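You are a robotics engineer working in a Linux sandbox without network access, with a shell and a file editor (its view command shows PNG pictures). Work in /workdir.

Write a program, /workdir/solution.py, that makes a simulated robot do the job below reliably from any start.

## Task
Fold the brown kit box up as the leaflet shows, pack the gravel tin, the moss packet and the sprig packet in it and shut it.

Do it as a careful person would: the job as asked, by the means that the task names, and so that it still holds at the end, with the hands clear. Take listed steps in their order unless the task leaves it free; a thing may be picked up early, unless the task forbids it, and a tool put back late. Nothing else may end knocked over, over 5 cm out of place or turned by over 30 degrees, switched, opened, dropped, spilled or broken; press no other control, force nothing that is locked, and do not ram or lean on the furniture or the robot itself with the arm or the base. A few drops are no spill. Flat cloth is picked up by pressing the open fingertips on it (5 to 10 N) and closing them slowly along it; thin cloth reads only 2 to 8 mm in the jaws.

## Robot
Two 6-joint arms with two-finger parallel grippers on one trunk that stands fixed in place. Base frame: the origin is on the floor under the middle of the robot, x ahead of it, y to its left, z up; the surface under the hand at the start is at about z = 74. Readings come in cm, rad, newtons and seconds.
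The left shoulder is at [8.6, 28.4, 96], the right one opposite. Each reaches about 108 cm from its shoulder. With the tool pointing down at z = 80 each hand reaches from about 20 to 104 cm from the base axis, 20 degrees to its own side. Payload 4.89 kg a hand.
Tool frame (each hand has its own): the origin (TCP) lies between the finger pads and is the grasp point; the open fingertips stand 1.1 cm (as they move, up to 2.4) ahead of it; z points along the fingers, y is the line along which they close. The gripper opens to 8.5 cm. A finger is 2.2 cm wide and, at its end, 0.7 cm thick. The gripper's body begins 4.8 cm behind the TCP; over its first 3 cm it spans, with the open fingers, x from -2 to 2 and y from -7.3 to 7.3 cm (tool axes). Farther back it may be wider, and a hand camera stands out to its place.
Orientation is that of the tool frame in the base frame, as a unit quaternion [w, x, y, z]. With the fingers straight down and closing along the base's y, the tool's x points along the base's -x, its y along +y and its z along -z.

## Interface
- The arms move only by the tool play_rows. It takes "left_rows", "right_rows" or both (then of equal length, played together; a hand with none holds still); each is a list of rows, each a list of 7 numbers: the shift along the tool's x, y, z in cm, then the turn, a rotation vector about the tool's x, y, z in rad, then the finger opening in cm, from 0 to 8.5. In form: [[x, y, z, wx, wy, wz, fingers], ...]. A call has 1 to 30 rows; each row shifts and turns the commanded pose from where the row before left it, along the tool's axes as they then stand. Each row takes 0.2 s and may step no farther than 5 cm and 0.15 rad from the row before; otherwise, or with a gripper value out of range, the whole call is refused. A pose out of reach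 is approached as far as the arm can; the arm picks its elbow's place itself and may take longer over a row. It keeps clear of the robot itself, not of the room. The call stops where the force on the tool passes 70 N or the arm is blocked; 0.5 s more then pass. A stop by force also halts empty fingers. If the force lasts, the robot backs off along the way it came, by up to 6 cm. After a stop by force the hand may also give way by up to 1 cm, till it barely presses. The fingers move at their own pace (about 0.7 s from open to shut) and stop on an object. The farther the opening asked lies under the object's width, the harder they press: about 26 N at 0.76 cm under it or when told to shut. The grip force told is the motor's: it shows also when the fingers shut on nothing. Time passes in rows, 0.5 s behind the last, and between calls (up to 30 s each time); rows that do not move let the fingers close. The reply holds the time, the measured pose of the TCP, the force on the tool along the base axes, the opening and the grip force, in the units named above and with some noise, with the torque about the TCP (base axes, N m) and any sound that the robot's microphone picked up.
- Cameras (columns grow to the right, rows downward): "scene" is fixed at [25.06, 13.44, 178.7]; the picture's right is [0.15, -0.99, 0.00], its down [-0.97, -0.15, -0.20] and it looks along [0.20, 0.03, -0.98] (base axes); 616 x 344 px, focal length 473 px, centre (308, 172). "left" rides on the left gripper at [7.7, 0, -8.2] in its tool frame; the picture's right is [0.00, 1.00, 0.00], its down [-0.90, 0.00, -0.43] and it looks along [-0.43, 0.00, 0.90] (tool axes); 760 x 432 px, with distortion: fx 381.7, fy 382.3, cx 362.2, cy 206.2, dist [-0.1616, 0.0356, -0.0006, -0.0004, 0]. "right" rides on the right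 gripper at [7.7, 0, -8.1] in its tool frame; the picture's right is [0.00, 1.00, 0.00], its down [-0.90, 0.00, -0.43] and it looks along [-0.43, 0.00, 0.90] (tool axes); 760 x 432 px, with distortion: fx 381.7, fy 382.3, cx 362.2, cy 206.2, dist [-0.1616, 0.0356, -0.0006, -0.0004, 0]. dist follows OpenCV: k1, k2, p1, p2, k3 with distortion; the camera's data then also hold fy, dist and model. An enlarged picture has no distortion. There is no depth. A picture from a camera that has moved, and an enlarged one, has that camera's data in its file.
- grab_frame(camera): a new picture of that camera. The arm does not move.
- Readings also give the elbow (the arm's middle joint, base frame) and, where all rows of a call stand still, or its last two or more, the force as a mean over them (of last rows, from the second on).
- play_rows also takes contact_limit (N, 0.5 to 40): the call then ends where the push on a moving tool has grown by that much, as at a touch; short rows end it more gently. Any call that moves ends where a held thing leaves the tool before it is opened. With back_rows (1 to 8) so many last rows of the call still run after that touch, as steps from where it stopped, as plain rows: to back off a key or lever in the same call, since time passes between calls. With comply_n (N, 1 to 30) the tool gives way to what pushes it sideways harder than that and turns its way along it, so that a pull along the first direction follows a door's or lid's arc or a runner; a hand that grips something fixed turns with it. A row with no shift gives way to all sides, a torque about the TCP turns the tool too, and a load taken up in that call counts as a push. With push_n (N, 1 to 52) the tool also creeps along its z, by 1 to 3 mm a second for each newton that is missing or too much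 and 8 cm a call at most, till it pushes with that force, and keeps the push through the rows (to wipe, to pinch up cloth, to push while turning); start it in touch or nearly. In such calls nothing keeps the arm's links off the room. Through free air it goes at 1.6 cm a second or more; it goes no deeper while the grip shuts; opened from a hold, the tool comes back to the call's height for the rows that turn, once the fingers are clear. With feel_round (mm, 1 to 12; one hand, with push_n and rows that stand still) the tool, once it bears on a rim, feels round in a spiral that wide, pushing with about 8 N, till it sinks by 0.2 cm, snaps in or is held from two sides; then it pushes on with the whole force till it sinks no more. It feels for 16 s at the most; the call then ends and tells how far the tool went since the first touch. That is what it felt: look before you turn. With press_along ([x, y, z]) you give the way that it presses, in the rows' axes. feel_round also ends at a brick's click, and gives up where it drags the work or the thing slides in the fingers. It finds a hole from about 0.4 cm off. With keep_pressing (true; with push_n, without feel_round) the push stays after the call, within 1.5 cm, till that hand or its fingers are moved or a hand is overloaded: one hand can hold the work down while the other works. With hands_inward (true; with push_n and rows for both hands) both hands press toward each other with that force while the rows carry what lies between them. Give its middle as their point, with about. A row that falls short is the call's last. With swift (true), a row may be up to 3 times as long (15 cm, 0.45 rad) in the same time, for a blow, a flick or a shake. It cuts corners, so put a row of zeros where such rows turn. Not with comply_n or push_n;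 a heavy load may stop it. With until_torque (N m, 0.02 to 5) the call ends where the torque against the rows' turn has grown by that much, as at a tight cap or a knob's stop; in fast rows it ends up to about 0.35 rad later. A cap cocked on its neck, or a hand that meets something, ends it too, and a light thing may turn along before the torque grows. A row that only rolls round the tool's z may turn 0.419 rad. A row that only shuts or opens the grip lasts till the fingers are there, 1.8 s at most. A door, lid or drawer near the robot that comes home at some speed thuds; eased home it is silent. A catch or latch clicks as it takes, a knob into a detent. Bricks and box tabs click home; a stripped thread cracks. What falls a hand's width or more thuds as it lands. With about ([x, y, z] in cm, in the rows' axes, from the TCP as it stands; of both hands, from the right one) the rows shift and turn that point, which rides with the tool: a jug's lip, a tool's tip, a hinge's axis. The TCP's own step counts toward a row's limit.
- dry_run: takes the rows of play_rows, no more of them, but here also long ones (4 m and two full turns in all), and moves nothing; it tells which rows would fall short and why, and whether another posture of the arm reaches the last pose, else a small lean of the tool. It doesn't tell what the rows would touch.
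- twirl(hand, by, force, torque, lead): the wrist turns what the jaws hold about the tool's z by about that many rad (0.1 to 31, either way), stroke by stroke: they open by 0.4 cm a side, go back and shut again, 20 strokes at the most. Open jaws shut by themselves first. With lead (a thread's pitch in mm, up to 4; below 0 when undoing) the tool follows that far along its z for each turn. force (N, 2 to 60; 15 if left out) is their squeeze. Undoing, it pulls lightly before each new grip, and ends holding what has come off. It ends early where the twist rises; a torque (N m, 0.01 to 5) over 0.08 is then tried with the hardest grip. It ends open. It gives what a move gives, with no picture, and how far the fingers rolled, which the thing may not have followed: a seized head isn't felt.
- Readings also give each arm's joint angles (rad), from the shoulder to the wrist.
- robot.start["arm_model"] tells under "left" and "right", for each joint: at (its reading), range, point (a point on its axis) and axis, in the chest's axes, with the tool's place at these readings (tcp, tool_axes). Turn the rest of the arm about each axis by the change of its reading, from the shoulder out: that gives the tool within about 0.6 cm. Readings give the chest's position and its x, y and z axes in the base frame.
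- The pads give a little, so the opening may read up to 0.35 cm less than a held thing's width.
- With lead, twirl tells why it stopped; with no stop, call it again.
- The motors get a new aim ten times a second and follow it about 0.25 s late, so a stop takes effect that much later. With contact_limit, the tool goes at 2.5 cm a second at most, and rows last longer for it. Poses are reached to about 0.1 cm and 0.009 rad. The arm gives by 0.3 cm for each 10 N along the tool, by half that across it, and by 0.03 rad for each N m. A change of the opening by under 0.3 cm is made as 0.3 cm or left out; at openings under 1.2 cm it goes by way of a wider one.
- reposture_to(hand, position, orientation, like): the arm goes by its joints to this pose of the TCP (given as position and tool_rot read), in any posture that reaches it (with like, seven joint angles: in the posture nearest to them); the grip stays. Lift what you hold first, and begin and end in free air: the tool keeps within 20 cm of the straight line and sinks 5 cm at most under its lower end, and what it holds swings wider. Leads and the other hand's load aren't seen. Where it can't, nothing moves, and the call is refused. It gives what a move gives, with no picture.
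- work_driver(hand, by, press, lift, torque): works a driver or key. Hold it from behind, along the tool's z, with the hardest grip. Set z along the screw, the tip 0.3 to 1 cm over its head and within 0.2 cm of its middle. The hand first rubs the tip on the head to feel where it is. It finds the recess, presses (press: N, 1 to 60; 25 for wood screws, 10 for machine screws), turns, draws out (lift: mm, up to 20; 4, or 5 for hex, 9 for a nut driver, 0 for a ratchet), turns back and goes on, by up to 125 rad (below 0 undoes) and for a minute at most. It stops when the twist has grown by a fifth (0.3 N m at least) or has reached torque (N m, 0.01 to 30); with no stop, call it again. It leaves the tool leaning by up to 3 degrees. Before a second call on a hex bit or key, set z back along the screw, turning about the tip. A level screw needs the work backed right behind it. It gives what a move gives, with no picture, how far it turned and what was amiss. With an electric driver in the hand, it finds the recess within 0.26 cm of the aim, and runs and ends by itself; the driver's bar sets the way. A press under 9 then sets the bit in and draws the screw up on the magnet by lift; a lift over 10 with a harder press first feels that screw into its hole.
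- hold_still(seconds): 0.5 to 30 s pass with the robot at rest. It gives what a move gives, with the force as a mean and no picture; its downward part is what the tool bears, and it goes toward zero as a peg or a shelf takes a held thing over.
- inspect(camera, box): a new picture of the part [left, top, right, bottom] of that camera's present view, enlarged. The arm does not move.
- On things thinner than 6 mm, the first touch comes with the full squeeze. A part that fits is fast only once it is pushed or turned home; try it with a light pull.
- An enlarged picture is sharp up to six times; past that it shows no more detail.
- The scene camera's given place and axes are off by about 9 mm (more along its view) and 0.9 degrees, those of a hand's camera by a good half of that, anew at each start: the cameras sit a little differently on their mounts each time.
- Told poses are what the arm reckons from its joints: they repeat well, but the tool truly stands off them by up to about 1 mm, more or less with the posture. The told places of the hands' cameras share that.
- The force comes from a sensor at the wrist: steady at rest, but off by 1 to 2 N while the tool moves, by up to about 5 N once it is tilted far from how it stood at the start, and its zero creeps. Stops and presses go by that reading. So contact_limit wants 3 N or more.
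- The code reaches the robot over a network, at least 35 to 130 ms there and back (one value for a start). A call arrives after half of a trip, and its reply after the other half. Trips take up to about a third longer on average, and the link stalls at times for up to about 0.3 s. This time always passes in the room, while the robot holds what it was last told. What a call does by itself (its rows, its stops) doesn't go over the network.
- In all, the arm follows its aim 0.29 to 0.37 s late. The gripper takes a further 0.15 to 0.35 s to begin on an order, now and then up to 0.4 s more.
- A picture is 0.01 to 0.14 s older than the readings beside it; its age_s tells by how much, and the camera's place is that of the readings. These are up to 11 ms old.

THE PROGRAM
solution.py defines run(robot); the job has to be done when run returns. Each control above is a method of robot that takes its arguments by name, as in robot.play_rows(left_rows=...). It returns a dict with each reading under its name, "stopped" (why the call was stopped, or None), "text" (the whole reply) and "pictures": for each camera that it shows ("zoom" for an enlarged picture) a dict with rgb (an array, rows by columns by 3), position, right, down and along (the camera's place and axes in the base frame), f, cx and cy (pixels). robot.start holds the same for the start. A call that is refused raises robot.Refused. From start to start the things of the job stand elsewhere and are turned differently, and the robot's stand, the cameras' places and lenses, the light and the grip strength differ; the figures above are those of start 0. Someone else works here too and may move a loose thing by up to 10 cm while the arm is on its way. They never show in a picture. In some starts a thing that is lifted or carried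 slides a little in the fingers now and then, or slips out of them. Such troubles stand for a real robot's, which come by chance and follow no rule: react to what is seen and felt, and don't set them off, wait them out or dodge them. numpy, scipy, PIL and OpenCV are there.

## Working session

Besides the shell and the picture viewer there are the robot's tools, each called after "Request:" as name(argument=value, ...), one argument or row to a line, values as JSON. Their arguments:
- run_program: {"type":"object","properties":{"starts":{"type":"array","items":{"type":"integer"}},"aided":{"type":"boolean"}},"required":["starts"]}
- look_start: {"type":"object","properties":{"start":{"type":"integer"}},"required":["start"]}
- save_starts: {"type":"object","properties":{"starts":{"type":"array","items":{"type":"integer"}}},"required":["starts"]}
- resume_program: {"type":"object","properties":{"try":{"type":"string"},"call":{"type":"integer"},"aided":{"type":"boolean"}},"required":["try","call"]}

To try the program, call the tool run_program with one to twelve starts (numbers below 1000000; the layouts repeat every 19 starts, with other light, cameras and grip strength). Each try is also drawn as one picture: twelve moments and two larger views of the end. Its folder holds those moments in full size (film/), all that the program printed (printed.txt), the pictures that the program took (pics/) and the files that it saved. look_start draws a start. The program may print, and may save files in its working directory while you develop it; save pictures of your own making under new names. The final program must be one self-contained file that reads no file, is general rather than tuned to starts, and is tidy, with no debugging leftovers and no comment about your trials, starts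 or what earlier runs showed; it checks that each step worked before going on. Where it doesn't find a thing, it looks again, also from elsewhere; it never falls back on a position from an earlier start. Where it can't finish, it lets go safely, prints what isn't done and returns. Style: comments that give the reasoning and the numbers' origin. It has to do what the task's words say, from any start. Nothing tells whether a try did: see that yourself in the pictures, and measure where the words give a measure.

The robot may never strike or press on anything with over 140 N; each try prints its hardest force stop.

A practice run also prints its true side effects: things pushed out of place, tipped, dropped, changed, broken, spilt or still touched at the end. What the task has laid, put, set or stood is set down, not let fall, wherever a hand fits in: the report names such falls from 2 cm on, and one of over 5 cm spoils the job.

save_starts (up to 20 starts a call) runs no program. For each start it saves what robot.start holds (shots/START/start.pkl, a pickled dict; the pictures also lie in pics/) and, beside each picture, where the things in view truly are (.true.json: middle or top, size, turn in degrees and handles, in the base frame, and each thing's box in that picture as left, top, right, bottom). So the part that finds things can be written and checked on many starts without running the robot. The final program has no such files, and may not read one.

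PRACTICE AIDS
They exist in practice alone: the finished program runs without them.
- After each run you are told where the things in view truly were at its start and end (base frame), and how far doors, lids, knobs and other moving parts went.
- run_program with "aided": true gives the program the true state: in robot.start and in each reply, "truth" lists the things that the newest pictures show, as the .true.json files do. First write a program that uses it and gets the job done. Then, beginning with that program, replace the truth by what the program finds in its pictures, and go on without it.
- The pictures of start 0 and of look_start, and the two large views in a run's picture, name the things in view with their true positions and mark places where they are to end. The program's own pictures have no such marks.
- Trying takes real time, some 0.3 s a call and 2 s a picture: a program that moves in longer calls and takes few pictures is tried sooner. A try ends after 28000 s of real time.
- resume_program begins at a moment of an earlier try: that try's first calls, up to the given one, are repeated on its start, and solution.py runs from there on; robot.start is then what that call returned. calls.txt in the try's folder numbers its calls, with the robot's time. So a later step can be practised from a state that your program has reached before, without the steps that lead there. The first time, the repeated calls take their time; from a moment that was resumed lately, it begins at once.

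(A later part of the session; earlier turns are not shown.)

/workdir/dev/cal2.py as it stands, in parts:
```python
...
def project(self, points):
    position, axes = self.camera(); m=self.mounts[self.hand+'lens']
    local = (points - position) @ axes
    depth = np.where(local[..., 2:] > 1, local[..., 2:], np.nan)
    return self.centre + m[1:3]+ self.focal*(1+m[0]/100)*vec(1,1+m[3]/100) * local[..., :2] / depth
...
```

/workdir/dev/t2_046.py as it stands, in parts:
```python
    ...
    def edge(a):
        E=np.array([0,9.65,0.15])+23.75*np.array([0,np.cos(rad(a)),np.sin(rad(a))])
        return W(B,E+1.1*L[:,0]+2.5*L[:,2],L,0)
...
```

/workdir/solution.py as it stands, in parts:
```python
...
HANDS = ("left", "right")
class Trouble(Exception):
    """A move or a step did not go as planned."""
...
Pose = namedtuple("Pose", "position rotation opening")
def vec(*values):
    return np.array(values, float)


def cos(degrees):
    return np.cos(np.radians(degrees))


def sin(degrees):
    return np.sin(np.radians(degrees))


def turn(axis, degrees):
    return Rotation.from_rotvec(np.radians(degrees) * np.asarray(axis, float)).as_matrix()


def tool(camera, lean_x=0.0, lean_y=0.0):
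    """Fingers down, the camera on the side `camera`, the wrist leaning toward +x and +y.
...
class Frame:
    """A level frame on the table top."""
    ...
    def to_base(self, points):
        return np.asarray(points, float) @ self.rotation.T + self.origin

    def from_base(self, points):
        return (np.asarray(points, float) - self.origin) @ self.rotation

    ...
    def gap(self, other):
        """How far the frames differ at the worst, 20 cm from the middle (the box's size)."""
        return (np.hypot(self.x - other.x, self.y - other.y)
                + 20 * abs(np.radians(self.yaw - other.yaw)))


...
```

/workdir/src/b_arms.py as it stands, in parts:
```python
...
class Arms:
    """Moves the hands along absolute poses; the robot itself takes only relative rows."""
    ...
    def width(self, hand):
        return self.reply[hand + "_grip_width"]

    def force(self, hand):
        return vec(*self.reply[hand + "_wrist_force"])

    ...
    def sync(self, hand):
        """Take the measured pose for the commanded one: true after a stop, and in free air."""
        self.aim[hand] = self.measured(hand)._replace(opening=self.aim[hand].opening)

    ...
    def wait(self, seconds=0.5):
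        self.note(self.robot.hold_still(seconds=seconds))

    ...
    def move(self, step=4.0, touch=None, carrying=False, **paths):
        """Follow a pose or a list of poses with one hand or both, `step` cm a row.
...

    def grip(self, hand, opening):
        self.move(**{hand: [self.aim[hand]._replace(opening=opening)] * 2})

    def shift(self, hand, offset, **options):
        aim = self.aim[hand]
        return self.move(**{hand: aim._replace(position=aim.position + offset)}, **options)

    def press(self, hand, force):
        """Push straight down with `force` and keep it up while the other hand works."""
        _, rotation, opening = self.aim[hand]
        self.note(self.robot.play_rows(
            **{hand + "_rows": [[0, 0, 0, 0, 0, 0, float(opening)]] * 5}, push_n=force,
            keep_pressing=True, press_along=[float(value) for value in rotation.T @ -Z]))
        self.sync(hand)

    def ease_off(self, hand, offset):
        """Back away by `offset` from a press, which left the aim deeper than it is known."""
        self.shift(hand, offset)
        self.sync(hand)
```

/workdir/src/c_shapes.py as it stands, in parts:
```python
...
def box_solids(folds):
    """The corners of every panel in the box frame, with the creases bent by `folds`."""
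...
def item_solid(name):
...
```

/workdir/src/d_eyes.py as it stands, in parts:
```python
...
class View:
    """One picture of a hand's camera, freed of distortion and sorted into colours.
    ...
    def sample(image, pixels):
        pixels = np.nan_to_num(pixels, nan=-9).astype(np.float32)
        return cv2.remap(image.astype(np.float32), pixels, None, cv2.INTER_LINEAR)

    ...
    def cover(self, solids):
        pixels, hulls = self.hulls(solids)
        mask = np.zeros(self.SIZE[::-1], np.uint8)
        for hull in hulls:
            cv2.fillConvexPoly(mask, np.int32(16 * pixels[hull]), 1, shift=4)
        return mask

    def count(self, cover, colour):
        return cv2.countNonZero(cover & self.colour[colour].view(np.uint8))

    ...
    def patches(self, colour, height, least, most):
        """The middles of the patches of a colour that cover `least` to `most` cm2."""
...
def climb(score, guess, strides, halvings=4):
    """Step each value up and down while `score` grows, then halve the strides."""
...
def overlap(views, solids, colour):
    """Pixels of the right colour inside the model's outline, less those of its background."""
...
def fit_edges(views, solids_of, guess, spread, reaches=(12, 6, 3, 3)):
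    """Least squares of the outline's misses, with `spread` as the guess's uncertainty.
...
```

```bash
cd /workdir; python3 - <<'E'
s=open('src/b_arms.py').read()
s=s.replace('''    def grip(self, hand, opening):
        self.move(**{hand: [self.aim[hand]._replace(opening=opening)] * 2})

    def shift(self, hand, offset, **options):
        aim = self.aim[hand]
        return self.move(**{hand: aim._replace(position=aim.position + offset)}, **options)
''','''    def go(self, hand, path, **options):
        return self.move(**{hand: path}, **options)

    def travel(self, **goals):
        """Go through free air; a half turn is made with the camera passing the robot's side."""
        paths = {}
        for hand, goal in goals.items():
            start, paths[hand] = self.aim[hand], [goal]
            bearings = [np.degrees(np.arctan2(pose.rotation[1, 0], pose.rotation[0, 0])) % 360
                        for pose in (start, goal)]
            if np.ptp(bearings) > 150:
                paths[hand].insert(0, Pose((start.position + goal.position) / 2,
                                           turn(Z, np.mean(bearings)) @ tool(X), goal.opening))
        self.move(**paths)

    def grip(self, hand, opening):
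        self.go(hand, [self.aim[hand]._replace(opening=opening)] * 2)

    def shift(self, hand, offset, **options):
        aim = self.aim[hand]
        return self.go(hand, aim._replace(position=aim.position + offset), **options)
''')
open('src/b_arms.py','w').write(s)
E
cat > src/e_scene.py <<'E'
class Scene:
    """What is known of the table: the box's pose and creases, the items, the room there is."""

    def __init__(self):
        self.mounts = {hand: np.zeros(6) for hand in HANDS}  # shift in cm, turn in degrees
        self.table_z = 74.0  # as the robot's data sheet has it, until a finger has felt it
        self.box = None
        self.folds = {}
        self.items = {}
        self.near_edge = self.far_limit = None

    def solids(self, values, creases=()):
        """The box at the pose values[:3], with the rest as the angles of `creases`."""
        frame = Frame(*values[:3], self.table_z)
        return [frame.to_base(solid)
                for solid in box_solids({**self.folds, **dict(zip(creases, values[3:]))})]

    def search_box(self, views):
        """Try the box at every heading on each large patch of card."""
        def score(values):
            return overlap(views, self.solids(values), "card")

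        middle = np.concatenate(box_solids(self.folds))[:, 1].mean()
        starts = [(x + middle * sin(yaw), y - middle * cos(yaw), yaw) for view in views
                  for x, y in view.patches("card", self.table_z, 150, 3000)
                  for yaw in range(-180, 180, 30)]
        if self.box is not None:
            starts.append((self.box.x, self.box.y, self.box.yaw))
        if not starts:
            raise Trouble("no brown card in sight")
        starts.sort(key=score, reverse=True)
        best, _ = max((climb(score, start, (4, 4, 8)) for start in starts[:6]),
                      key=lambda found: found[1])
        self.box = Frame(*best, self.table_z)

    def fit_box(self, views, creases=()):
        """Measure the box's pose, and the angles of `creases`; gives how far it has moved."""
        def solids_of(values):
            return self.solids(values, creases)

        expected = vec(self.box.x, self.box.y, self.box.yaw,
                       *(self.folds.get(name, 0) for name in creases))

        def score(values):
            # A panel hidden within the outline stays at the angle that is expected of it.
            return (overlap(views, solids_of(values), "card")
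                    - 2 * np.abs(values - expected)[3:].sum())

        guess = expected
        for index in range(3, len(guess)):
            guess = max([guess] + [np.where(np.arange(len(guess)) == index, angle, guess)
                                   for angle in range(0, 121, 15)], key=score)
        guess, _ = climb(score, guess, (2, 2, 4) + (12,) * len(creases), halvings=3)
        values, errors, misses = fit_edges(views, solids_of, guess,
                                           vec(3, 3, 5, *[4] * len(creases)))
        covers = [view.cover(solids_of(values)) for view in views]
        card, table = (sum(view.count(cover, colour) for view, cover in zip(views, covers))
                       for colour in ("card", "table"))
        close = np.abs(np.concatenate(misses)) < 2
        if close.sum() < 25 or errors[:2].max() > 0.15 or errors[2] > 0.5 or table > 0.06 * card:
            raise Trouble("the box is not seen where and as it should be")
        before, self.box = self.box, Frame(*values[:3], self.table_z)
        self.folds.update(zip(creases, values[3:]))
        return self.box.gap(before)

    def calibrate(self, views):
        """Fit both cameras' mounts, which are told only to about 0.5 cm and 0.5 degrees.

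        Only the true mounts let all the views agree on one pose of the blank.
        """
        def solids_of(values):
            self.mounts.update(zip(HANDS, values[3:].reshape(2, 6)))
            return self.solids(values)

        guess = vec(self.box.x, self.box.y, self.box.yaw, *np.zeros(12))
        values, _, misses = fit_edges(views, solids_of, guess, vec(3, 3, 5, *[0.5] * 12),
                                      reaches=(30, 20, 12, 6, 3, 3))
        if any(np.count_nonzero(np.abs(part) < 2) < 15 for part in misses):
            solids_of(guess)
            raise Trouble("the views of the blank disagree")
        self.box = Frame(*values[:3], self.table_z)

    def item_solids(self, name, values, margin=1.0):
        frame = Frame(*values, self.table_z)
        return [frame.to_base(item_solid(name) * (margin, margin, 1))]

    def find_item(self, views, name):
        """Find an item by its colour and outline; tells whether it is in sight."""
        def score(values):
            return overlap(views, self.item_solids(name, values), name)

        def clearness(values):
            """The share of its colour inside, less that in a ring round it, in the best view."""
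            shares = [0]
            for view in views:
                inside = view.cover(self.item_solids(name, values))
                ring = view.cover(self.item_solids(name, values, 1.5)) - inside
                if inside.sum() > 400 and ring.any():
                    shares.append(view.count(inside, name) / inside.sum()
                                  - view.count(ring & 1, name) / (ring & 1).sum())
            return max(shares)

        is_round = ITEMS[name].length == ITEMS[name].width
        starts = [(x, y, yaw) for view in views
                  for x, y in view.patches(name, self.table_z + ITEM_HEIGHT, 8, 80)
                  for yaw in ((0,) if is_round else (0, 45, 90, 135))]
        starts.sort(key=clearness, reverse=True)
        found = [climb(score, start, (1, 1, 0 if is_round else 16), halvings=5)[0]
                 for start in starts[:3]]
        best = max(found, key=clearness, default=None)
        if best is None or clearness(best) < 0.5:
            return False
        self.items[name] = Frame(best[0], best[1], (best[2] + 90) % 180 - 90, self.table_z)
        return True

    def item_outline(self, name):
        return self.items[name].to_base(item_solid(name))

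    def measure_room(self, views):
        """The table's near edge, and the least x at which something stands behind the blank."""
        xs, ys = np.arange(5, 75, 0.5), np.arange(-20, 62.0)
        grid = np.stack(np.broadcast_arrays(xs, ys[:, None], self.table_z), axis=-1)
        known = (self.solids((self.box.x, self.box.y, self.box.yaw))
                 + [self.item_outline(name) for name in self.items])
        table = free = False
        for view in views:
            pixels = view.project(grid)
            # The margin takes in the error of the cameras' mounts, about 1 cm on the table.
            things = cv2.dilate(view.cover(known), np.ones((17, 17)))
            table = table | (view.sample(view.colour["table"], pixels) > 0.5)
            free = free | table | (view.sample(things, pixels) > 0.5)
        self.near_edge = np.percentile(xs[table.argmax(axis=1)], 25)
        blocked = cv2.erode(np.uint8(~free), np.ones((3, 3))).astype(bool) & (xs > self.box.x)
        blocked[:, -1] = True
        self.far_limit = xs[blocked.argmax(axis=1)].min() - 0.5


E
cat > src/f_job.py <<'E'
# ---------------------------------------------------------------- the job

class Job:
    """The leaflet's steps, each with the looks and checks that go with it."""

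    def __init__(self, robot):
        self.arms = Arms(robot)
        self.scene = Scene()

    # ---- looking

    def tip(self, point, rotation, opening, finger=0):
        return self.scene.box.tip(point, rotation, opening, finger)

    def fingertips(self, hand, finger=0):
        return self.scene.box.from_base(self.arms.fingertips(hand, finger))

    def views(self, *hands):
        self.arms.wait()
        return [View(self.arms.picture(hand), hand, self.scene.mounts) for hand in hands]

    def hover(self, poses, hands=HANDS, creases=()):
        """Go to `poses()` and look; if the box is not where it was, follow it and look again."""
        for _ in range(3):
            self.arms.travel(**poses())
            if self.scene.fit_box(self.views(*hands), creases) < 1.5:
                return
        raise Trouble("the box keeps moving")

    def overview(self, creases=()):
        self.hover(lambda: dict(left=self.tip((2, 28, 28), tool(Y), 8.5),
                                right=self.tip((2, -16, 28), tool(-Y), 8.5)), creases=creases)

    def survey(self):
        """Look over the whole table, first toward its near edge and then toward its back."""
        table, views = Frame(0, 0, 0, self.scene.table_z), []
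        for y, lean in ((40, 14), (25, -3)):
            self.arms.travel(left=table.tip((38, y, 44), tool(-X, lean), 8.5),
                             right=table.tip((38, y - 52, 44), tool(-X, lean), 8.5))
            views += self.views(*HANDS)
        self.scene.search_box(views)
        for name in ITEMS:
            self.scene.find_item(views, name)
        self.scene.measure_room(views)

    def calibrate(self):
        """Views far apart at one heading show a camera's roll, other headings its shift, and
        low ones tell shift from tilt."""
        views = []
        for left, right in (((0, 38, 26, tool(-X, 15)), (0, 0, 26, tool(-X, 15))),
                            ((0, 0, 26, tool(-X, 15)), (0, -38, 26, tool(-X, 15))),
                            ((0, 28, 26, tool(Y)), (0, -16, 26, tool(-Y))),
                            ((0, 36, 12, tool(Y)), (0, -15, 12, tool(-Y))),
                            ((0, 24, 14, tool(-Y)), (0, -14, 14, tool(Y)))):
            self.arms.travel(left=self.tip(left[:3], left[3], 8.5),
                             right=self.tip(right[:3], right[3], 8.5))
            views += self.views(*HANDS)
        self.scene.calibrate(views)

    # ---- placing the blank

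    def work_place(self, y):
        """Square to the robot, with room for a finger beside each side wall of the blank."""
        x = min(max(46, self.scene.near_edge + 17), self.scene.far_limit - 18.5)
        return Frame(x, y, 0, self.scene.table_z)

    def way_to(self, goal):
        box = self.scene.box
        start, end = vec(box.x, box.y, box.yaw), vec(goal.x, goal.y, goal.yaw)
        return [Frame(*values, goal.table_z) for values in np.linspace(start, end, 9)[1:]]

    def slide_blank(self, goal):
        """Push the blank over the table under two fingertips.

        The rubber pads hold the card better (friction 0.65) than the table does (0.4).
        """
        arms, scene = self.arms, self.scene
        spots = {"left": (5, 22), "right": (5, -6)}
        self.hover(lambda: {hand: self.tip((*spot, 20), tool(-X, 15), 8.5)
                            for hand, spot in spots.items()})
        arms.move(**{hand: self.tip((*spot, 7), tool(-X), 0) for hand, spot in spots.items()})
        heights = {}
        for hand, spot in spots.items():
            if (arms.go(hand, self.tip((*spot, 1.5), tool(-X), 0), step=0.5, touch=5)
                    or not arms.go(hand, self.tip((*spot, -1), tool(-X), 0), step=0.1, touch=3)):
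                raise Trouble("the blank is not felt where it is seen")
            heights[hand] = arms.fingertips(hand)[2]
        scene.table_z = np.mean(list(heights.values())) - CARD
        # The arm gives 0.3 cm to 10 N, so aiming 0.4 cm too low presses with about 13 N.
        arms.move(step=1.5, **{
            hand: [frame.tip((*spot, heights[hand] - frame.table_z - 0.4), tool(-X), 0)
                   for frame in [scene.box] + self.way_to(goal)] for hand, spot in spots.items()})
        scene.box = Frame(goal.x, goal.y, goal.yaw, scene.table_z)
        arms.move(**{hand: self.tip((*spot, 9), tool(-X), 0) for hand, spot in spots.items()})
        self.overview()

    def square_up(self):
        """Bring the blank to where both arms reach all round it, clear of the items."""
        scene = self.scene
        x = self.work_place(0).x
        in_line = [y for name in scene.items for item_x, y, _ in scene.item_outline(name)
                   if abs(item_x - x) < 16]
        goal = self.work_place(np.clip(max(in_line, default=0) - FRONT_END + 4, 22, 28))
        for _ in range(3):
            if scene.box.gap(goal) < 2:
                return
            self.slide_blank(goal)
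        raise Trouble("the blank does not slide")

    # ---- ways of handling card

    def hold_down(self, hand, spot, lean, force, opening):
        """Press the card onto the table with both fingertips, leaning out of the way."""
        rotation = tool(np.sign(lean) * Y, 0, lean)
        self.arms.travel(**{hand: self.tip((*spot, 9), rotation, opening)})
        if (self.arms.go(hand, self.tip((*spot, 1.4), rotation, opening), step=0.5, touch=12)
                or not self.arms.go(hand, self.tip((*spot, -0.3), rotation, opening),
                                    step=0.15, touch=5)):
            raise Trouble("the card to hold down is not felt where it is seen")
        self.arms.press(hand, force)

    def crease(self, hand, hinge, outward, length, rotation, angle, opening=8.5):
        """Raise a flat panel with the inner face of one finger and fold it over to `angle`.

        No finger gets under card that lies flat, so the pad is pressed against the panel's cut
        edge and takes it up by friction. Once the panel stays up a little, the finger goes
        under it. After six seconds at `angle` the crease keeps 0.6 of it.
        """
        arms = self.arms
        finger = int(np.sign(rotation[:, 1] @ outward))

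        def at(reach, height, lean=5):
            return self.tip(vec(*hinge, height) + reach * outward,
                            turn(np.cross(Z, outward), lean) @ rotation, opening, finger)

        arms.go(hand, [at(length + 0.7, 9), at(length + 0.7, 0.6)])
        arms.go(hand, at(length + 0.7, -0.3), step=0.1, touch=3)
        ground = max(self.fingertips(hand, finger)[2], -0.08)
        unloaded = arms.force(hand)
        # The tip scrapes along the table, or it would ride over the edge. 11 N on the edge
        # lifts the panel and stays under the 15 N at which the held card starts to slide.
        radius = length - 0.5
        arms.go(hand, [at(length + 0.6, ground - 0.15), at(radius, ground - 0.15)], step=0.2)
        for _ in range(3):
            missing = 11 - (arms.force(hand) - unloaded) @ self.scene.box.rotation @ outward
            if abs(missing) < 1.5:
                break
            radius -= np.clip(missing / 24, -0.4, 0.4)  # arm and pad give 1 cm to 24 N
            arms.go(hand, at(radius, ground - 0.15), step=0.15)
        arms.go(hand, [at(radius * cos(a), ground + radius * sin(a))
                       for a in np.linspace(3, 70, 24)], step=0.5)
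        arms.go(hand, [at(length * cos(70) + 0.8, length * sin(70) + 0.3),
                       at(length + 0.5, length * sin(70)), at(length + 0.5, 0.9)], step=1.5)
        radius, face = length - 1.1, CARD / 2
        up = [at(length * cos(a) + face * sin(a), max(0.9, length * sin(a) - 1.1))
              for a in np.arange(30, 91, 7.5)]
        over = [at(radius * cos(a) + face * sin(a), face + radius * sin(a) - face * cos(a),
                   np.interp(a, (90, 160), (5, 10))) for a in np.linspace(90, angle, 9)]
        arms.go(hand, up + over[1:], step=1)
        arms.wait(6)
        arms.go(hand, over[-2::-1] + [at(1.5, length - 1), at(1.5, 9)], step=1.5)

    def fold_ear(self, hand, sx, sy, lean):
        """Sweep an ear in round the end of its side wall with the shut fingers.

        At 3 cm over the table the knuckles pass above the wall. Pushed to 148 degrees the ear
        comes back to about 85.
        """
        hinge, rotation = vec(sx * HALF_X, sy * EAR_HINGE, 3), tool(sy * Y, lean)
        corners = vec(*[(1.1 * u, half * v, -back) for u in (1, -1) for v in (1, -1)
                        for half, back in ((0.7, 0), (1.25, 0.6), (1.25, 2.3 / cos(lean)))])

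        def at(angle, gap=0.0, lift=0.0):
            along = vec(-sx * sin(angle), sy * cos(angle), 0)
            outer = vec(sx * cos(angle), sy * sin(angle), 0)
            return self.tip(hinge + touching(corners @ rotation.T, along, outer, 4.2)
                            + gap * outer + lift * Z, rotation, 0)

        self.arms.go(hand, [at(0, 1.5, 7), at(0, 1.5)])
        self.arms.go(hand, [at(a) for a in np.linspace(0, 148, 19)], step=1)
        self.arms.wait(6)
        self.arms.go(hand, [at(a) for a in np.linspace(148, 70, 6)] + [at(70, 0.3, 7)], step=2)

    def pinch(self, hand, point, rotation, thickness):
        """Take a standing wall between the pads."""
        arms = self.arms
        arms.travel(**{hand: self.tip(point - 9 * rotation[:, 2], rotation, 3)})
        if arms.go(hand, self.tip(point, rotation, 3), step=0.5, touch=8):
            raise Trouble("a finger has landed on the wall it was to take")
        arms.go(hand, [self.tip(point, rotation, 0)] * 4)
        self.check_pinch(hand, thickness)

    def check_pinch(self, hand, thickness):
        if not thickness - 0.2 < self.arms.width(hand) < thickness + 0.4:
            raise Trouble("the wall is not between the fingers")

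    def unpinch(self, hand, distance=9):
        self.arms.grip(hand, 3)
        self.arms.sync(hand)
        self.arms.shift(hand, -distance * self.arms.aim[hand].rotation[:, 2])

    def rocked(self, point, rotation, pivot, angle):
        """The pose of a hand that pinches the box at `point` and tips it about an edge along x."""
        tipped = turn(X, angle)
        return self.tip(pivot + tipped @ (point - pivot), tipped @ rotation, 0)

    # ---- the leaflet's steps

    def look_from_front(self, creases=()):
        self.arms.travel(right=self.tip((0, -18, 16), tool(-Y), 8.5))
        if self.scene.fit_box(self.views("right"), creases) > 2.5:
            raise Trouble("the box has slid from under the holding hand")

    def raise_sides(self):
        """Step 2. The ears stop a side wall at 137 degrees, so it comes back to about 77."""
        folds = self.scene.folds
        self.hover(lambda: dict(left=self.tip((0, 6, 14), tool(Y, 0, 30), 3.5),
                                right=self.tip((0, -22, 18), tool(-Y), 8.5)), hands=["right"])
        self.hold_down("left", (0, 4), 30, 40, 3.5)
        for side, sx in SIDES.items():
            name = f"{side} side"
            for _ in range(3):
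                if folds.get(name, 0) > 68:
                    break
                self.crease("right", (sx * HALF_X, -4), sx * X, WALL, tool(-Y), 137)
                folds[name] = 77
                self.look_from_front([name])
            if folds[name] < 68:
                raise Trouble(f"the {name} does not stay up")

    def fold_front_ears(self):
        """Step 3, in front."""
        for side, sx in SIDES.items():
            self.fold_ear("right", sx, -1, 0)
            self.scene.folds[f"{side} front ear"] = 85
            self.look_from_front([f"{side} front ear"])
        self.arms.ease_off("left", 12 * Z)

    def fold_back_ears(self):
        """Step 3, at the back. At the near ear the left wrist leans away from its own arm."""
        self.hover(lambda: dict(left=self.tip((0, 30, 18), tool(Y), 8.5),
                                right=self.tip((0, -4, 14), tool(-Y, 0, -30), 6)), hands=["left"])
        self.hold_down("right", (0, -2), -30, 30, 6)
        for side, sx in SIDES.items():
            self.fold_ear("left", sx, 1, 0 if sx > 0 else 20)
            self.scene.folds[f"{side} back ear"] = 83
            self.arms.travel(left=self.tip((0, 30, 18), tool(Y), 8.5))
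            self.scene.fit_box(self.views("left"), [f"{side} back ear"])
        self.arms.ease_off("right", 12 * Z)

    def roll_front_wall(self):
        """Steps 4 to 6: the front wall up, over the ears, and its tabs into the floor's slots."""
        arms, folds = self.arms, self.scene.folds
        holder, grip_point = tool(Y, 0, 30), vec(HALF_X, 2, 2.3)
        self.hover(lambda: dict(left=self.tip((9.9, 4, 12), holder, 4),
                                right=self.tip((0, -22, 18), tool(-Y), 8.5)), hands=["right"])
        arms.travel(right=self.tip((-1, -25, 12), tool(-X, 0, -30), 0))
        # The far side is held upright all the while, or the front wall would slip between the
        # two splayed sides.
        arms.go("left", self.tip((9.9, 2, 8), holder, 4))
        if arms.go("left", self.tip((9.9, 2, 2.3), holder, 4), step=0.5, touch=8):
            raise Trouble("a finger has landed on the far side")
        arms.go("left", [self.tip(grip_point, holder, 2.5)] + [self.tip(grip_point, holder, 0)] * 4)
        self.check_pinch("left", CARD)

        # Tipping the tray back by 9 degrees lifts the front end 4.8 cm: room for a finger.
        def tipped(angles):
            return [self.rocked(grip_point, holder, vec(0, HALF_Y, 0), -a) for a in angles]

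        slanted = tool(-X, 0, -30)
        arms.go("left", tipped((3, 6, 9)), step=0.5)
        arms.go("right", [self.tip((-1, -24, 6), slanted, 0), self.tip((-1, -21.5, 1.6), slanted, 0),
                          self.tip((-1, -20.3, 0.8), slanted, 0)], step=1.5)
        arms.go("left", tipped((6, 3, 0)), step=0.3)
        arms.press("left", 15)

        def raising(angle):
            along, outer = vec(0, -cos(angle), sin(angle)), vec(0, -sin(angle), -cos(angle))
            return self.tip(vec(-1, -HALF_Y, CARD / 2) + 9.7 * along + CARD / 2 * outer
                            - 0.8 * slanted[:, 1], slanted, 0)

        def rolling(angle):
            rotation = tool(-X, 0, np.interp(angle, (0, 90), (-30, 0)))
            along, outer = vec(0, sin(angle), cos(angle)), vec(0, -cos(angle), sin(angle))
            hinge = vec(-1, -HALF_Y + 0.67 * sin(angle / 2), 5.46 + 0.67 * cos(angle / 2))
            corners = vec(*[(0, half * v, -back) for v in (1, -1)
                            for half, back in ((0.7, 0), (1.25, 0.6))])
            return self.tip(hinge + touching(corners @ rotation.T, along, outer, 3.5), rotation, 0)

        upright = tool(-X)
        arms.go("right", [raising(a) for a in range(15, 91, 5)]
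                + [rolling(a) for a in range(5, 81, 5)], step=1)
        # The wall would spring out if let go, so the inner finger keeps it down while the hand
        # opens, and then rolls it down while the outer finger stands behind the front wall.
        arms.go("right", self.tip((-1, -5.6, 6), upright, 0), step=0.4)
        for opening in (1.4, 2.8, 4.3):
            arms.go("right", self.tip((-1, -6, 6), upright, opening, 1), step=0.3)
        arms.go("right", self.tip((-1, -6.05, 1.9), upright, 4.3, 1), step=0.4)
        clicks = arms.clicks
        for opening, height in ((3, 1.5), (2, 1.6)):
            arms.go("right", self.tip((-1, -10, height), upright, opening, -1), step=0.3)
        # The tabs drag on the floor unless the hand rises a little as it shuts.
        for height in (1.9, 2.2, 2.5, 2.8):
            arms.go("right", [self.tip((-1, -9.15, height), upright, 0)] * 3, step=0.15)
            if arms.width("right") < 1.25:
                break
        else:
            raise Trouble("the inner wall does not come up to the front wall")
        arms.grip("right", 4)
        arms.go("right", [self.tip((-1, -9.15, 8), upright, 4)]
                + [self.tip((-1, -8.9, 8), upright, 0)] * 4 + [self.tip((-1, -8.9, 6.2), upright, 0)])
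        arms.go("right", self.tip((-1, -8.9, 4.5), upright, 0), step=0.1, touch=25)
        arms.wait(2)
        arms.go("right", self.tip((-1, -8.9, 10), upright, 0))
        self.unpinch("left")
        if arms.clicks < clicks + 2:
            raise Trouble("the tabs have not clicked into their slots")
        folds.update(dict.fromkeys(["far side", "near side", "far front ear", "near front ear",
                                    "front wall", "wall top", "inner wall"], 90))

    def raise_back_wall(self):
        """Step 7. Pushing on the lid would bend the lid's own crease instead, so the lid stays
        on the table and the tray is rocked up over the back wall's crease and down again."""
        arms, point, rotation = self.arms, vec(HALF_X, 7.2, 1.9), tool(Y, 0, -45)
        self.overview()
        arms.travel(right=self.tip((0, -42, 22), tool(-Y), 8.5))
        self.pinch("left", point, rotation, CARD)
        path = [self.rocked(point - 0.1 * Z, rotation, vec(0, HALF_Y, CARD / 2 - 0.1), -a)
                for a in range(0, 91, 5)]
        arms.go("left", path, step=0.5)
        arms.wait(5)
        arms.go("left", path[::-1], step=0.5)
        self.unpinch("left")
        self.scene.folds.update({"back wall": 30, "lid": -38})
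        self.overview(["back wall", "lid"])


def touching(corners, along, outer, reach):
    """Where fingertips must be, from a hinge, to touch a panel `reach` cm along its outer face.

    `corners` are the fingers' corners as seen from the tips. The contact passes smoothly from
    one corner to the next as the panel turns.
    """
    depth = -corners @ outer
    weights = np.exp(4 * (depth - depth.max()))
    contact = weights @ corners / weights.sum()
    return (reach - contact @ along) * along + (CARD / 2 + depth.max()) * outer


E
cat > dev/z_debug.py <<'E'

# ================= development only
import pickle, time as _time
np.set_printoptions(precision=2, suppress=True, linewidth=220)
_PIV={'back wall':(0,9.65),'front wall':(0,-9.65),'left side':(-9.15,0),'right side':(9.15,0)}
_SH={'left side':'NS','right side':'FS','left front ear':'NFE','right front ear':'FFE','left back ear':'NBE','right back ear':'FBE','front wall':'FW','wall top':'WT','inner wall':'IW','back wall':'BW','lid':'LID','left lid wing':'NW','right lid wing':'FWG','lid flap':'FL'}
_TN={'near side':'left side','far side':'right side','near front ear':'left front ear','far front ear':'right front ear','near back ear':'left back ear','far back ear':'right back ear','near wing':'left lid wing','far wing':'right lid wing','flap':'lid flap'}
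class Spy:
    def __init__(s,robot):
        s.r=robot; s.start=robot.start; s.Refused=robot.Refused; s.n=0; s.T={}; s.log=open('log.txt','w'); s.job=None; s.last={}; s.see(robot.start); s.ang={}; s.t=0
    def see(s,r):
        t=r.get('truth')
        if t is None: return
        if isinstance(t,dict): t=t['things']
        s.T={x['name'].replace('brown kit box ',''):x for x in t}; s.last.update(s.T)
    def true_box(s):
        T=s.T
        if 'brown kit box' not in T: return None
        A=[(0,0)];B=[T['brown kit box']['centre'][:2]]
        for n in _PIV:
            if n in T: A.append(_PIV[n]);B.append(T[n]['pivot'][:2])
        A=np.array(A,float);B=np.array(B,float); a=A-A.mean(0); b=B-B.mean(0)
        ang=np.arctan2((a[:,0]*b[:,1]-a[:,1]*b[:,0]).sum(),(a*b).sum()) if len(A)>2 else np.radians(T['brown kit box']['yaw'])
        R=np.array([[np.cos(ang),-np.sin(ang)],[np.sin(ang),np.cos(ang)]])
        return np.r_[B.mean(0)-R@A.mean(0),np.degrees(ang)]
    def changes(s,full=False):
        o=''
        for k,v in _SH.items():
            if k in s.last:
                a=s.last[k]['now']
                if (full and abs(a)>1) or abs(a-s.ang.get(k,0))>=1: o+=f' {v}={a:.0f}'; s.ang[k]=a
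        return o
    def __getattr__(s,name):
        f=getattr(s.r,name)
        def call(**kw):
            r=f(**kw); s.n+=1; s.see(r); s.t=r.get('time_s',s.t)
            if name!='grab_frame' and s.job:
                o=f'{s.n:4d} {s.t:5.0f} {name[:4]}'
                box=s.job.scene.box or Frame(0,0,0,74); old=s.job.arms.reply; s.job.arms.reply=r
                for h in HANDS:
                    if h+'_rows' in kw: o+=f" {h[0]}{box.from_base(s.job.arms.fingertips(h))} w{r[h+'_grip_width']:.2f} F{np.round(np.array(r[h+'_wrist_force'])@box.rotation).astype(int)}"
                s.job.arms.reply=old
                o+=s.changes(); tb=s.true_box()
                if tb is not None:
                    d=tb-(box.x,box.y,box.yaw)
                    if np.abs(d*(1,1,.3)).max()>0.25: o+=f' off{d}'
                    if s.T['brown kit box']['tilt']: o+=f" tilt{s.T['brown kit box']['tilt']}"
                if r.get('stopped'): o+=' STOP '+(r['stopped'][:70] if 'as was asked' not in r['stopped'] else 'touch')
                o+=''.join(' '+l for l in r['text'].splitlines() if l.startswith('heard'))
                print(o,file=s.log,flush=True)
            return r
        return call
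def instrument(job,spy):
    spy.job=job; S=job.scene; k=[0]
    def say(*a):
        print(*a,file=spy.log,flush=True)
    pic=job.arms.picture; recent={}
    def picture(hand):
        p=pic(hand); recent[hand]=p; return p
    job.arms.picture=picture
    vw=job.views
    def views(*hands):
        vs=vw(*hands)
        for v in vs: v.raw=recent[v.hand]
        return vs
    job.views=views
    def wrap(name):
        f=getattr(S,name)
        def g(views,*a,**kw):
            k[0]+=1; st=state(job); err=None
            try: return f(views,*a,**kw)
            except Trouble as e: err=e; raise
            finally:
                if SAVE or err: pickle.dump(dict(fn=name,args=a,state=st,pics=[(v.hand,v.raw) for v in views],truth=dict(spy.last),tb=spy.true_box()),open(f'f{k[0]:03d}_{name}.pkl','wb'))
                o=f'   #{k[0]} {name}'; tb=spy.true_box(); b=S.box
                if name=='find_item':
                    it=S.items.get(a[0]); t=spy.last.get(a[0]); o+=f' {a[0]} '+(f'{vec(it.x,it.y,it.yaw)}' if it else 'none')
                    if it and t: o+=f" err {vec(it.x-t['centre'][0],it.y-t['centre'][1],(it.yaw-t['yaw']+90)%180-90)}"
                elif name=='measure_room': o+=f' edge {S.near_edge} far {S.far_limit} leaflet {spy.last.get("leaflet",{}).get("centre")} {spy.last.get("leaflet",{}).get("yaw")}'
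                elif b:
                    o+=f' {vec(b.x,b.y,b.yaw)} z{S.table_z:.2f}'+(f' err {vec(b.x,b.y,b.yaw)-tb}' if tb is not None else '')
                    for c in (a[0] if a else ()): o+=f" {c}={S.folds.get(c,0):.0f}/{spy.last.get(_TN.get(c,c),{}).get('now')}"
                    if name=='calibrate': o+=f' {S.mounts}'
                say(o,err or '')
        setattr(S,name,g)
    for n in('search_box','fit_box','calibrate','find_item','measure_room'): wrap(n)
    def step(name):
        f=getattr(job,name)
        def g(*a,**kw):
            say(f'== {name} call {spy.n}'+spy.changes(True))
            print(name,spy.n,repr(state(job)),file=open('states.txt','a'))
            try: return f(*a,**kw)
            except Trouble as e: say('!! trouble in',name,':',e); raise
        setattr(job,name,g)
    for n in STEP_NAMES: step(n)
def state(job):
    S=job.scene; fr=lambda b:b and [float(b.x),float(b.y),float(b.yaw),float(b.table_z)]
    return dict(mounts={h:[float(x) for x in m] for h,m in S.mounts.items()},table_z=float(S.table_z),box=fr(S.box),folds={k:float(v) for k,v in S.folds.items()},items={k:fr(v) for k,v in S.items.items()},near_edge=S.near_edge and float(S.near_edge),far_limit=S.far_limit and float(S.far_limit),openings={h:float(job.arms.aim[h].opening) for h in HANDS})
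def restore(S,st):
    S.mounts.update({h:vec(*m) for h,m in st['mounts'].items()}); S.table_z=st['table_z']; S.box=st['box'] and Frame(*st['box']); S.folds=dict(st['folds']); S.items={k:Frame(*v) for k,v in st['items'].items()}; S.near_edge=st['near_edge']; S.far_limit=st['far_limit']
def run(robot):
    t0=_time.time(); spy=Spy(robot); job=Job(spy); instrument(job,spy)
    names=STEP_NAMES[STEP_NAMES.index(FIRST):STEP_NAMES.index(LAST)+1]
    if STATE:
        restore(job.scene,STATE)
        for h in HANDS: job.arms.aim[h]=job.arms.aim[h]._replace(opening=STATE['openings'][h])
    try:
        if hasattr(job,'work'): job.work([getattr(job,n) for n in names])
        else:
            for n in names: getattr(job,n)()
    except Trouble as e: print('TROUBLE',e)
    print('end',spy.n,'calls',f'{spy.t:.0f} s sim, {_time.time()-t0:.0f} s real',spy.changes(True))
E
cat > mk.py <<'E'
#!/usr/bin/env python3
"""mk.py final | dev [LAST] [RUN START STEP] ; builds solution.py"""
import sys,glob,re,os
src=''.join(open(f).read() for f in sorted(glob.glob('/workdir/src/*.py')))
a=sys.argv[1:]
if a[0]=='dev':
    names=open('/workdir/dev/stepnames.txt').read().split()
    last=a[1] if len(a)>1 and a[1]!='-' else names[-1]; first=names[0]; st=None
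    if len(a)>2:
        d=f'/workdir/runs/{int(a[2]):03d}_start{a[3]}'; first=a[4]
        l=[l for l in open(d+'/states.txt') if l.startswith(first+' ')][int(a[5]) if len(a)>5 else 0]
        _,n,st=l.split(' ',2); print('resume',os.path.basename(d),'call',n)
    src+=open('/workdir/dev/z_debug.py').read()+f'STEP_NAMES={names!r}\nFIRST={first!r}\nLAST={last!r}\nSTATE={st}\nSAVE={os.environ.get("SAVE","1")}\n'
    if os.path.exists('/workdir/dev/extra.py'): src+=open('/workdir/dev/extra.py').read()
else: src=src.rstrip()+'\n'
open('/workdir/solution.py','w').write(src)
compile(src,'solution.py','exec')
E
chmod +x mk.py; echo survey square_up calibrate raise_sides fold_front_ears fold_back_ears roll_front_wall raise_back_wall > dev/stepnames.txt; ./mk.py dev calibrate
```

```text
(no output)
```

Request:
run_program(
  starts=[0,8,14],
  aided=true,
)

```text
start 0: the program ran to its end; ended at 99 s after 69 calls; force stops 0; side effects: none; picture: runs/053_start0/film.png
truly, at the start (base frame, cm): brown kit box middle [42.5, 22.5, 74.1], turned -8.0 degrees; gravel tin middle [48.6, -15.0, 75.0], turned -128.0 degrees; brown kit box inside top [42.5, 22.7, 74.3], turned -8.0 degrees; moss packet middle [36.6, -18.9, 75.0], turned 28.0 degrees; sprig packet middle [67.0, -2.5, 75.0], turned -123.0 degrees; leaflet middle [77.9, 28.3, 87.3], turned -91.0 degrees; brown kit box right lid wing middle [56.8, 45.1, 74.1], turned to 0.0 degrees (shut 90.0, open 0.0); brown kit box right back ear middle [56.0, 32.9, 74.1], turned to 0.0 degrees (shut 90.0, open 0.0); brown kit box lid middle [46.0, 46.4, 74.1], turned to 0.0 degrees (shut 90.0, open 0.0); brown kit box back wall middle [44.3, 34.7, 74.1], turned to -0.0 degrees (shut 90.0, open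 0.0); brown kit box right side middle [54.2, 20.8, 74.1], turned to 0.0 degrees (shut 90.0, open 0.0); brown kit box lid flap middle [47.7, 57.6, 74.1], turned to 0.0 degrees (shut 90.0, open 0.0); brown kit box right front ear middle [52.4, 8.6, 74.1], turned to -0.0 degrees (shut 90.0, open 0.0); brown kit box left lid wing middle [35.4, 48.3, 74.1], turned to 0.0 degrees (shut 90.0, open 0.0); brown kit box left back ear middle [32.6, 36.4, 74.1], turned to 0.0 degrees (shut 90.0, open 0.0); brown kit box inner wall middle [39.8, 4.4, 74.1], turned to -0.0 degrees (shut 90.0, open 0.0)
truly, at the end (base frame, cm): brown kit box middle [45.3, 22.6, 74.2], turned -3.0 degrees; brown kit box inside top [45.3, 22.7, 74.3], turned -3.0 degrees; moss packet middle [36.6, -18.9, 75.0], turned 28.0 degrees; sprig packet middle [67.0, -2.5, 75.0], turned -123.0 degrees; brown kit box wall top middle [44.4, 7.3, 74.2], turned to -0.0 degrees (shut 90.0, open 0.0); brown kit box front wall middle [44.5, 10.3, 74.2], turned to 0.0 degrees (shut 90.0, open 0.0); brown kit box inner wall middle [44.2, 4.3, 74.2], turned to -0.0 degrees (shut 90.0, open 0.0); brown kit box lid middle [46.7, 46.6, 74.1], turned to 0.0 degrees (shut 90.0, open 0.0); brown kit box lid flap middle [47.4, 58.0, 74.2], turned to 0.1 degrees (shut 90.0, open 0.0); brown kit box right lid wing middle [57.5, 46.3, 74.2], turned to 0.2 degrees (shut 90.0, open 0.0); brown kit box right front ear middle [56.3, 9.6, 74.2], turned to 0.0 degrees (shut 90.0, open 0.0); brown kit box left lid wing middle [36.0, 47.6, 74.2], turned to 0.0 degrees (shut 90.0, open 0.0); brown kit box left front ear middle [32.8, 11.0, 74.2], turned to 0.0 degrees (shut 90.0, open 0.0); brown kit box back wall middle [46.0, 34.9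, 74.1], turned to -0.0 degrees (shut 90.0, open 0.0); brown kit box right side middle [57.1, 21.8, 74.2], turned to 0.0 degrees (shut 90.0, open 0.0); brown kit box right back ear middle [57.8, 34.1, 74.2], turned to 0.0 degrees (shut 90.0, open 0.0)
truly, parts that move: brown kit box right lid wing turns from 90 (shut) to 0 (open) degrees: 0 at the start, 0 to 0.2 on the way, 0.2 at the end; brown kit box right back ear turns from 90 (shut) to 0 (open) degrees: 0 at the start, 0 to 0 on the way, 0 at the end; brown kit box lid turns from 90 (shut) to 0 (open) degrees: 0 at the start, 0 to 0 on the way, 0 at the end; brown kit box back wall turns from 90 (shut) to 0 (open) degrees: -0 at the start, -0 to -0 on the way, -0 at the end; brown kit box right side turns from 90 (shut) to 0 (open) degrees: 0 at the start, 0 to 0 on the way, 0 at the end; brown kit box lid flap turns from 90 (shut) to 0 (open) degrees: 0 at the start, 0 to 0.1 on the way, 0.1 at the end; brown kit box right front ear turns from 90 (shut) to 0 (open) degrees: -0 at the start, -0 to -0 on the way, 0 at the end; brown kit box left lid wing turns from 90 (shut) to 0 (open) degrees: 0 at the start, 0 to 0 on the way, 0 at the end
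TROUBLE the blank does not slide
end 69 calls 98 s sim, 68 s real

start 8: the program ran to its end; ended at 97 s after 65 calls; force stops 0; side effects: none; picture: runs/053_start8/film.png
truly, at the start (base frame, cm): brown kit box middle [38.5, 19.6, 74.1], turned -37.0 degrees; gravel tin middle [53.9, -1.5, 75.0], turned -172.0 degrees; brown kit box inside top [38.6, 19.7, 74.3], turned -37.0 degrees; moss packet middle [41.6, -21.7, 75.0], turned -93.0 degrees; sprig packet middle [44.9, -11.1, 75.0], turned -62.0 degrees; leaflet middle [77.5, 27.7, 87.3], turned -90.0 degrees; brown kit box right lid wing middle [62.0, 32.4, 74.1], turned to 0.0 degrees (shut 90.0, open 0.0); brown kit box lid flap middle [60.1, 47.7, 74.1], turned to 0.0 degrees (shut 90.0, open 0.0); brown kit box lid middle [53.2, 38.7, 74.1], turned to 0.0 degrees (shut 90.0, open 0.0); brown kit box right back ear middle [55.3, 22.1, 74.1], turned to 0.0 degrees (shut 90.0, open 0.0); brown kit box back wall middle [46.0, 29.4, 74.1], turned to -0.0 degrees (shut 90.0, open 0.0); brown kit box left lid wing middle [44.8, 45.6, 74.1], turned to 0.0 degrees (shut 90.0, open 0.0); brown kit box left back ear middle [36.6, 36.5, 74.1], turned to 0.0 degrees (shut 90.0, open 0.0); brown kit box right side middle [47.9, 12.4, 74.1], turned to 0.0 degrees (shut 90.0, open 0.0); brown kit box right front ear middle [40.4, 2.7, 74.1], turned to -0.0 degrees (shut 90.0, open 0.0); brown kit box left side middle [29.1, 26.7, 74.1], turned to 0.0 degrees (shut 90.0, open 0.0)
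truly, at the end (base frame, cm): brown kit box middle [44.7, 26.3, 74.1], turned -7.0 degrees; gravel tin middle [53.9, -1.5, 75.0], turned -172.0 degrees; brown kit box inside top [44.7, 26.5, 74.3], turned -7.0 degrees; moss packet middle [41.6, -21.7, 75.0], turned -93.0 degrees; sprig packet middle [44.9, -11.1, 75.0], turned -62.0 degrees; brown kit box wall top middle [42.8, 11.1, 74.2], turned to -0.0 degrees (shut 90.0, open 0.0); brown kit box inner wall middle [42.4, 8.2, 74.2], turned to -0.0 degrees (shut 90.0, open 0.0); brown kit box lid middle [47.6, 50.2, 74.2], turned to -0.0 degrees (shut 90.0, open 0.0); brown kit box front wall middle [43.1, 14.1, 74.2], turned to 0.0 degrees (shut 90.0, open 0.0); brown kit box lid flap middle [49.0, 61.5, 74.2], turned to 0.2 degrees (shut 90.0, open 0.0); brown kit box right lid wing middle [58.4, 49.3, 74.2], turned to 0.3 degrees (shut 90.0, open 0.0); brown kit box right front ear middle [54.9, 12.7, 74.2], turned to 0.0 degrees (shut 90.0, open 0.0); brown kit box left lid wing middle [36.9, 51.9, 74.2], turned to 0.2 degrees (shut 90.0, open 0.0); brown kit box left front ear middle [31.4, 15.6, 74.2], turned to 0.0 degrees (shut 90.0, open 0.0); brown kit box back wall middle [46.2, 38.5, 74.2], turned to 0.0 degrees (shut 90.0, open 0.0); brown kit box right back ear middle [57.9, 37.0, 74.2], turned to 0.1 degrees (shut 90.0, open 0.0)
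truly, parts that move: brown kit box right lid wing turns from 90 (shut) to 0 (open) degrees: 0 at the start, 0 to 0.3 on the way, 0.3 at the end; brown kit box lid flap turns from 90 (shut) to 0 (open) degrees: 0 at the start, 0 to 0.2 on the way, 0.2 at the end; brown kit box lid turns from 90 (shut) to 0 (open) degrees: 0 at the start, 0 to 0 on the way, -0 at the end; brown kit box right back ear turns from 90 (shut) to 0 (open) degrees: 0 at the start, 0 to 0.1 on the way, 0.1 at the end; brown kit box back wall turns from 90 (shut) to 0 (open) degrees: -0 at the start, -0 to -0 on the way, 0 at the end; brown kit box left lid wing turns from 90 (shut) to 0 (open) degrees: 0 at the start, 0 to 0.2 on the way, 0.2 at the end; brown kit box left back ear turns from 90 (shut) to 0 (open) degrees: 0 at the start, 0 to 0.1 on the way, 0.1 at the end; brown kit box right side turns from 90 (shut) to 0 (open) degrees: 0 at the start, 0 to 0.1 on the way, 0.1 at the end
TROUBLE the blank does not slide
end 65 calls 97 s sim, 73 s real

start 14: the program ran to its end; ended at 28 s after 18 calls; force stops 1, the hardest at 70 N; side effects: refill is still touched; refill lid is still touched; picture: runs/053_start14/film.png
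truly, at the start (base frame, cm): brown kit box middle [50.1, 9.6, 74.1], turned 34.0 degrees; gravel tin middle [42.7, -23.3, 75.0], turned 85.0 degrees; brown kit box inside top [50.0, 9.7, 74.3], turned 34.0 degrees; moss packet middle [55.3, -26.7, 75.0], turned 72.0 degrees; sprig packet middle [36.8, -31.5, 75.0], turned 164.0 degrees; brown kit box front wall middle [56.9, -0.6, 74.1], turned to -0.0 degrees (shut 90.0, open 0.0); brown kit box right side middle [59.9, 16.2, 74.1], turned to -0.0 degrees (shut 90.0, open 0.0); brown kit box right front ear middle [66.7, 6.0, 74.1], turned to -0.0 degrees (shut 90.0, open 0.0); brown kit box wall top middle [58.6, -3.1, 74.1], turned to -0.0 degrees (shut 90.0, open 0.0); brown kit box inner wall middle [60.2, -5.6, 74.1], turned to -0.0 degrees (shut 90.0, open 0.0); brown kit box left side middle [40.3, 3.0, 74.1], turned to 0.0 degrees (shut 90.0, open 0.0); brown kit box back wall middle [43.2, 19.8, 74.1], turned to -0.0 degrees (shut 90.0, open 0.0); brown kit box left front ear middle [47.1, -7.2, 74.1], turned to -0.0 degrees (shut 90.0, open 0.0); brown kit box right back ear middle [53.1, 26.3, 74.1], turned to 0.0 degrees (shut 90.0, open 0.0); brown kit box left back ear middle [33.5, 13.2, 74.1], turned to 0.0 degrees (shut 90.0, open 0.0); leaflet middle [87.4, 13.1, 87.3], turned -87.0 degrees
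truly, at the end (base frame, cm): brown kit box middle [49.9, 10.3, 74.2], turned 33.0 degrees; gravel tin middle [42.7, -23.3, 75.0], turned 85.0 degrees; brown kit box inside top [49.8, 10.4, 74.3], turned 33.0 degrees; brown kit box right lid wing middle [45.6, 36.7, 74.2], turned to 0.5 degrees (shut 90.0, open 0.0); brown kit box lid middle [36.8, 30.5, 74.1], turned to 0.0 degrees (shut 90.0, open 0.0); brown kit box front wall middle [56.7, -0.1, 74.2], turned to 0.0 degrees (shut 90.0, open 0.0); brown kit box right side middle [59.8, 16.7, 74.2], turned to 0.1 degrees (shut 90.0, open 0.0); brown kit box right front ear middle [66.5, 6.4, 74.2], turned to 0.0 degrees (shut 90.0, open 0.0); brown kit box wall top middle [58.3, -2.6, 74.2], turned to 0.0 degrees (shut 90.0, open 0.0); brown kit box back wall middle [43.2, 20.6, 74.1], turned to -0.0 degrees (shut 90.0, open 0.0); brown kit box right back ear middle [53.1, 27.0, 74.2], turned to 0.0 degrees (shut 90.0, open 0.0); brown kit box inner wall middle [59.9, -5.0, 74.2], turned to 0.0 degrees (shut 90.0, open 0.0); brown kit box lid flap middle [30.6, 40.0, 74.2], turned to 0.1 degrees (shut 90.0, open 0.0); brown kit box left lid wing middle [27.5, 24.9, 74.2], turned to 0.0 degrees (shut 90.0, open 0.0); brown kit box left side middle [40.0, 3.8, 74.2], turned to 0.0 degrees (shut 90.0, open 0.0); brown kit box left front ear middle [46.7, -6.4, 74.2], turned to 0.0 degrees (shut 90.0, open 0.0)
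truly, parts that move: brown kit box front wall turns from 90 (shut) to 0 (open) degrees: -0 at the start, -0 to -0 on the way, 0 at the end; brown kit box right side turns from 90 (shut) to 0 (open) degrees: -0 at the start, -0 to 0.1 on the way, 0.1 at the end; brown kit box right front ear turns from 90 (shut) to 0 (open) degrees: -0 at the start, -0 to -0 on the way, 0 at the end; brown kit box wall top turns from 90 (shut) to 0 (open) degrees: -0 at the start, -0 to -0 on the way, 0 at the end; brown kit box inner wall turns from 90 (shut) to 0 (open) degrees: -0 at the start, -0 to -0 on the way, 0 at the end; brown kit box left side turns from 90 (shut) to 0 (open) degrees: 0 at the start, 0 to 0 on the way, 0 at the end; brown kit box back wall turns from 90 (shut) to 0 (open) degrees: -0 at the start, -0 to -0 on the way, -0 at the end; brown kit box left front ear turns from 90 (shut) to 0 (open) degrees: -0 at the start, -0 to -0 on the way, 0 at the end
TROUBLE stopped in row 5 (left hand): the force on the tool passed its limit at 70 N (the readings are from after the stop); the commanded pose is now the measured one
end 18 calls 28 s sim, 18 s real
```

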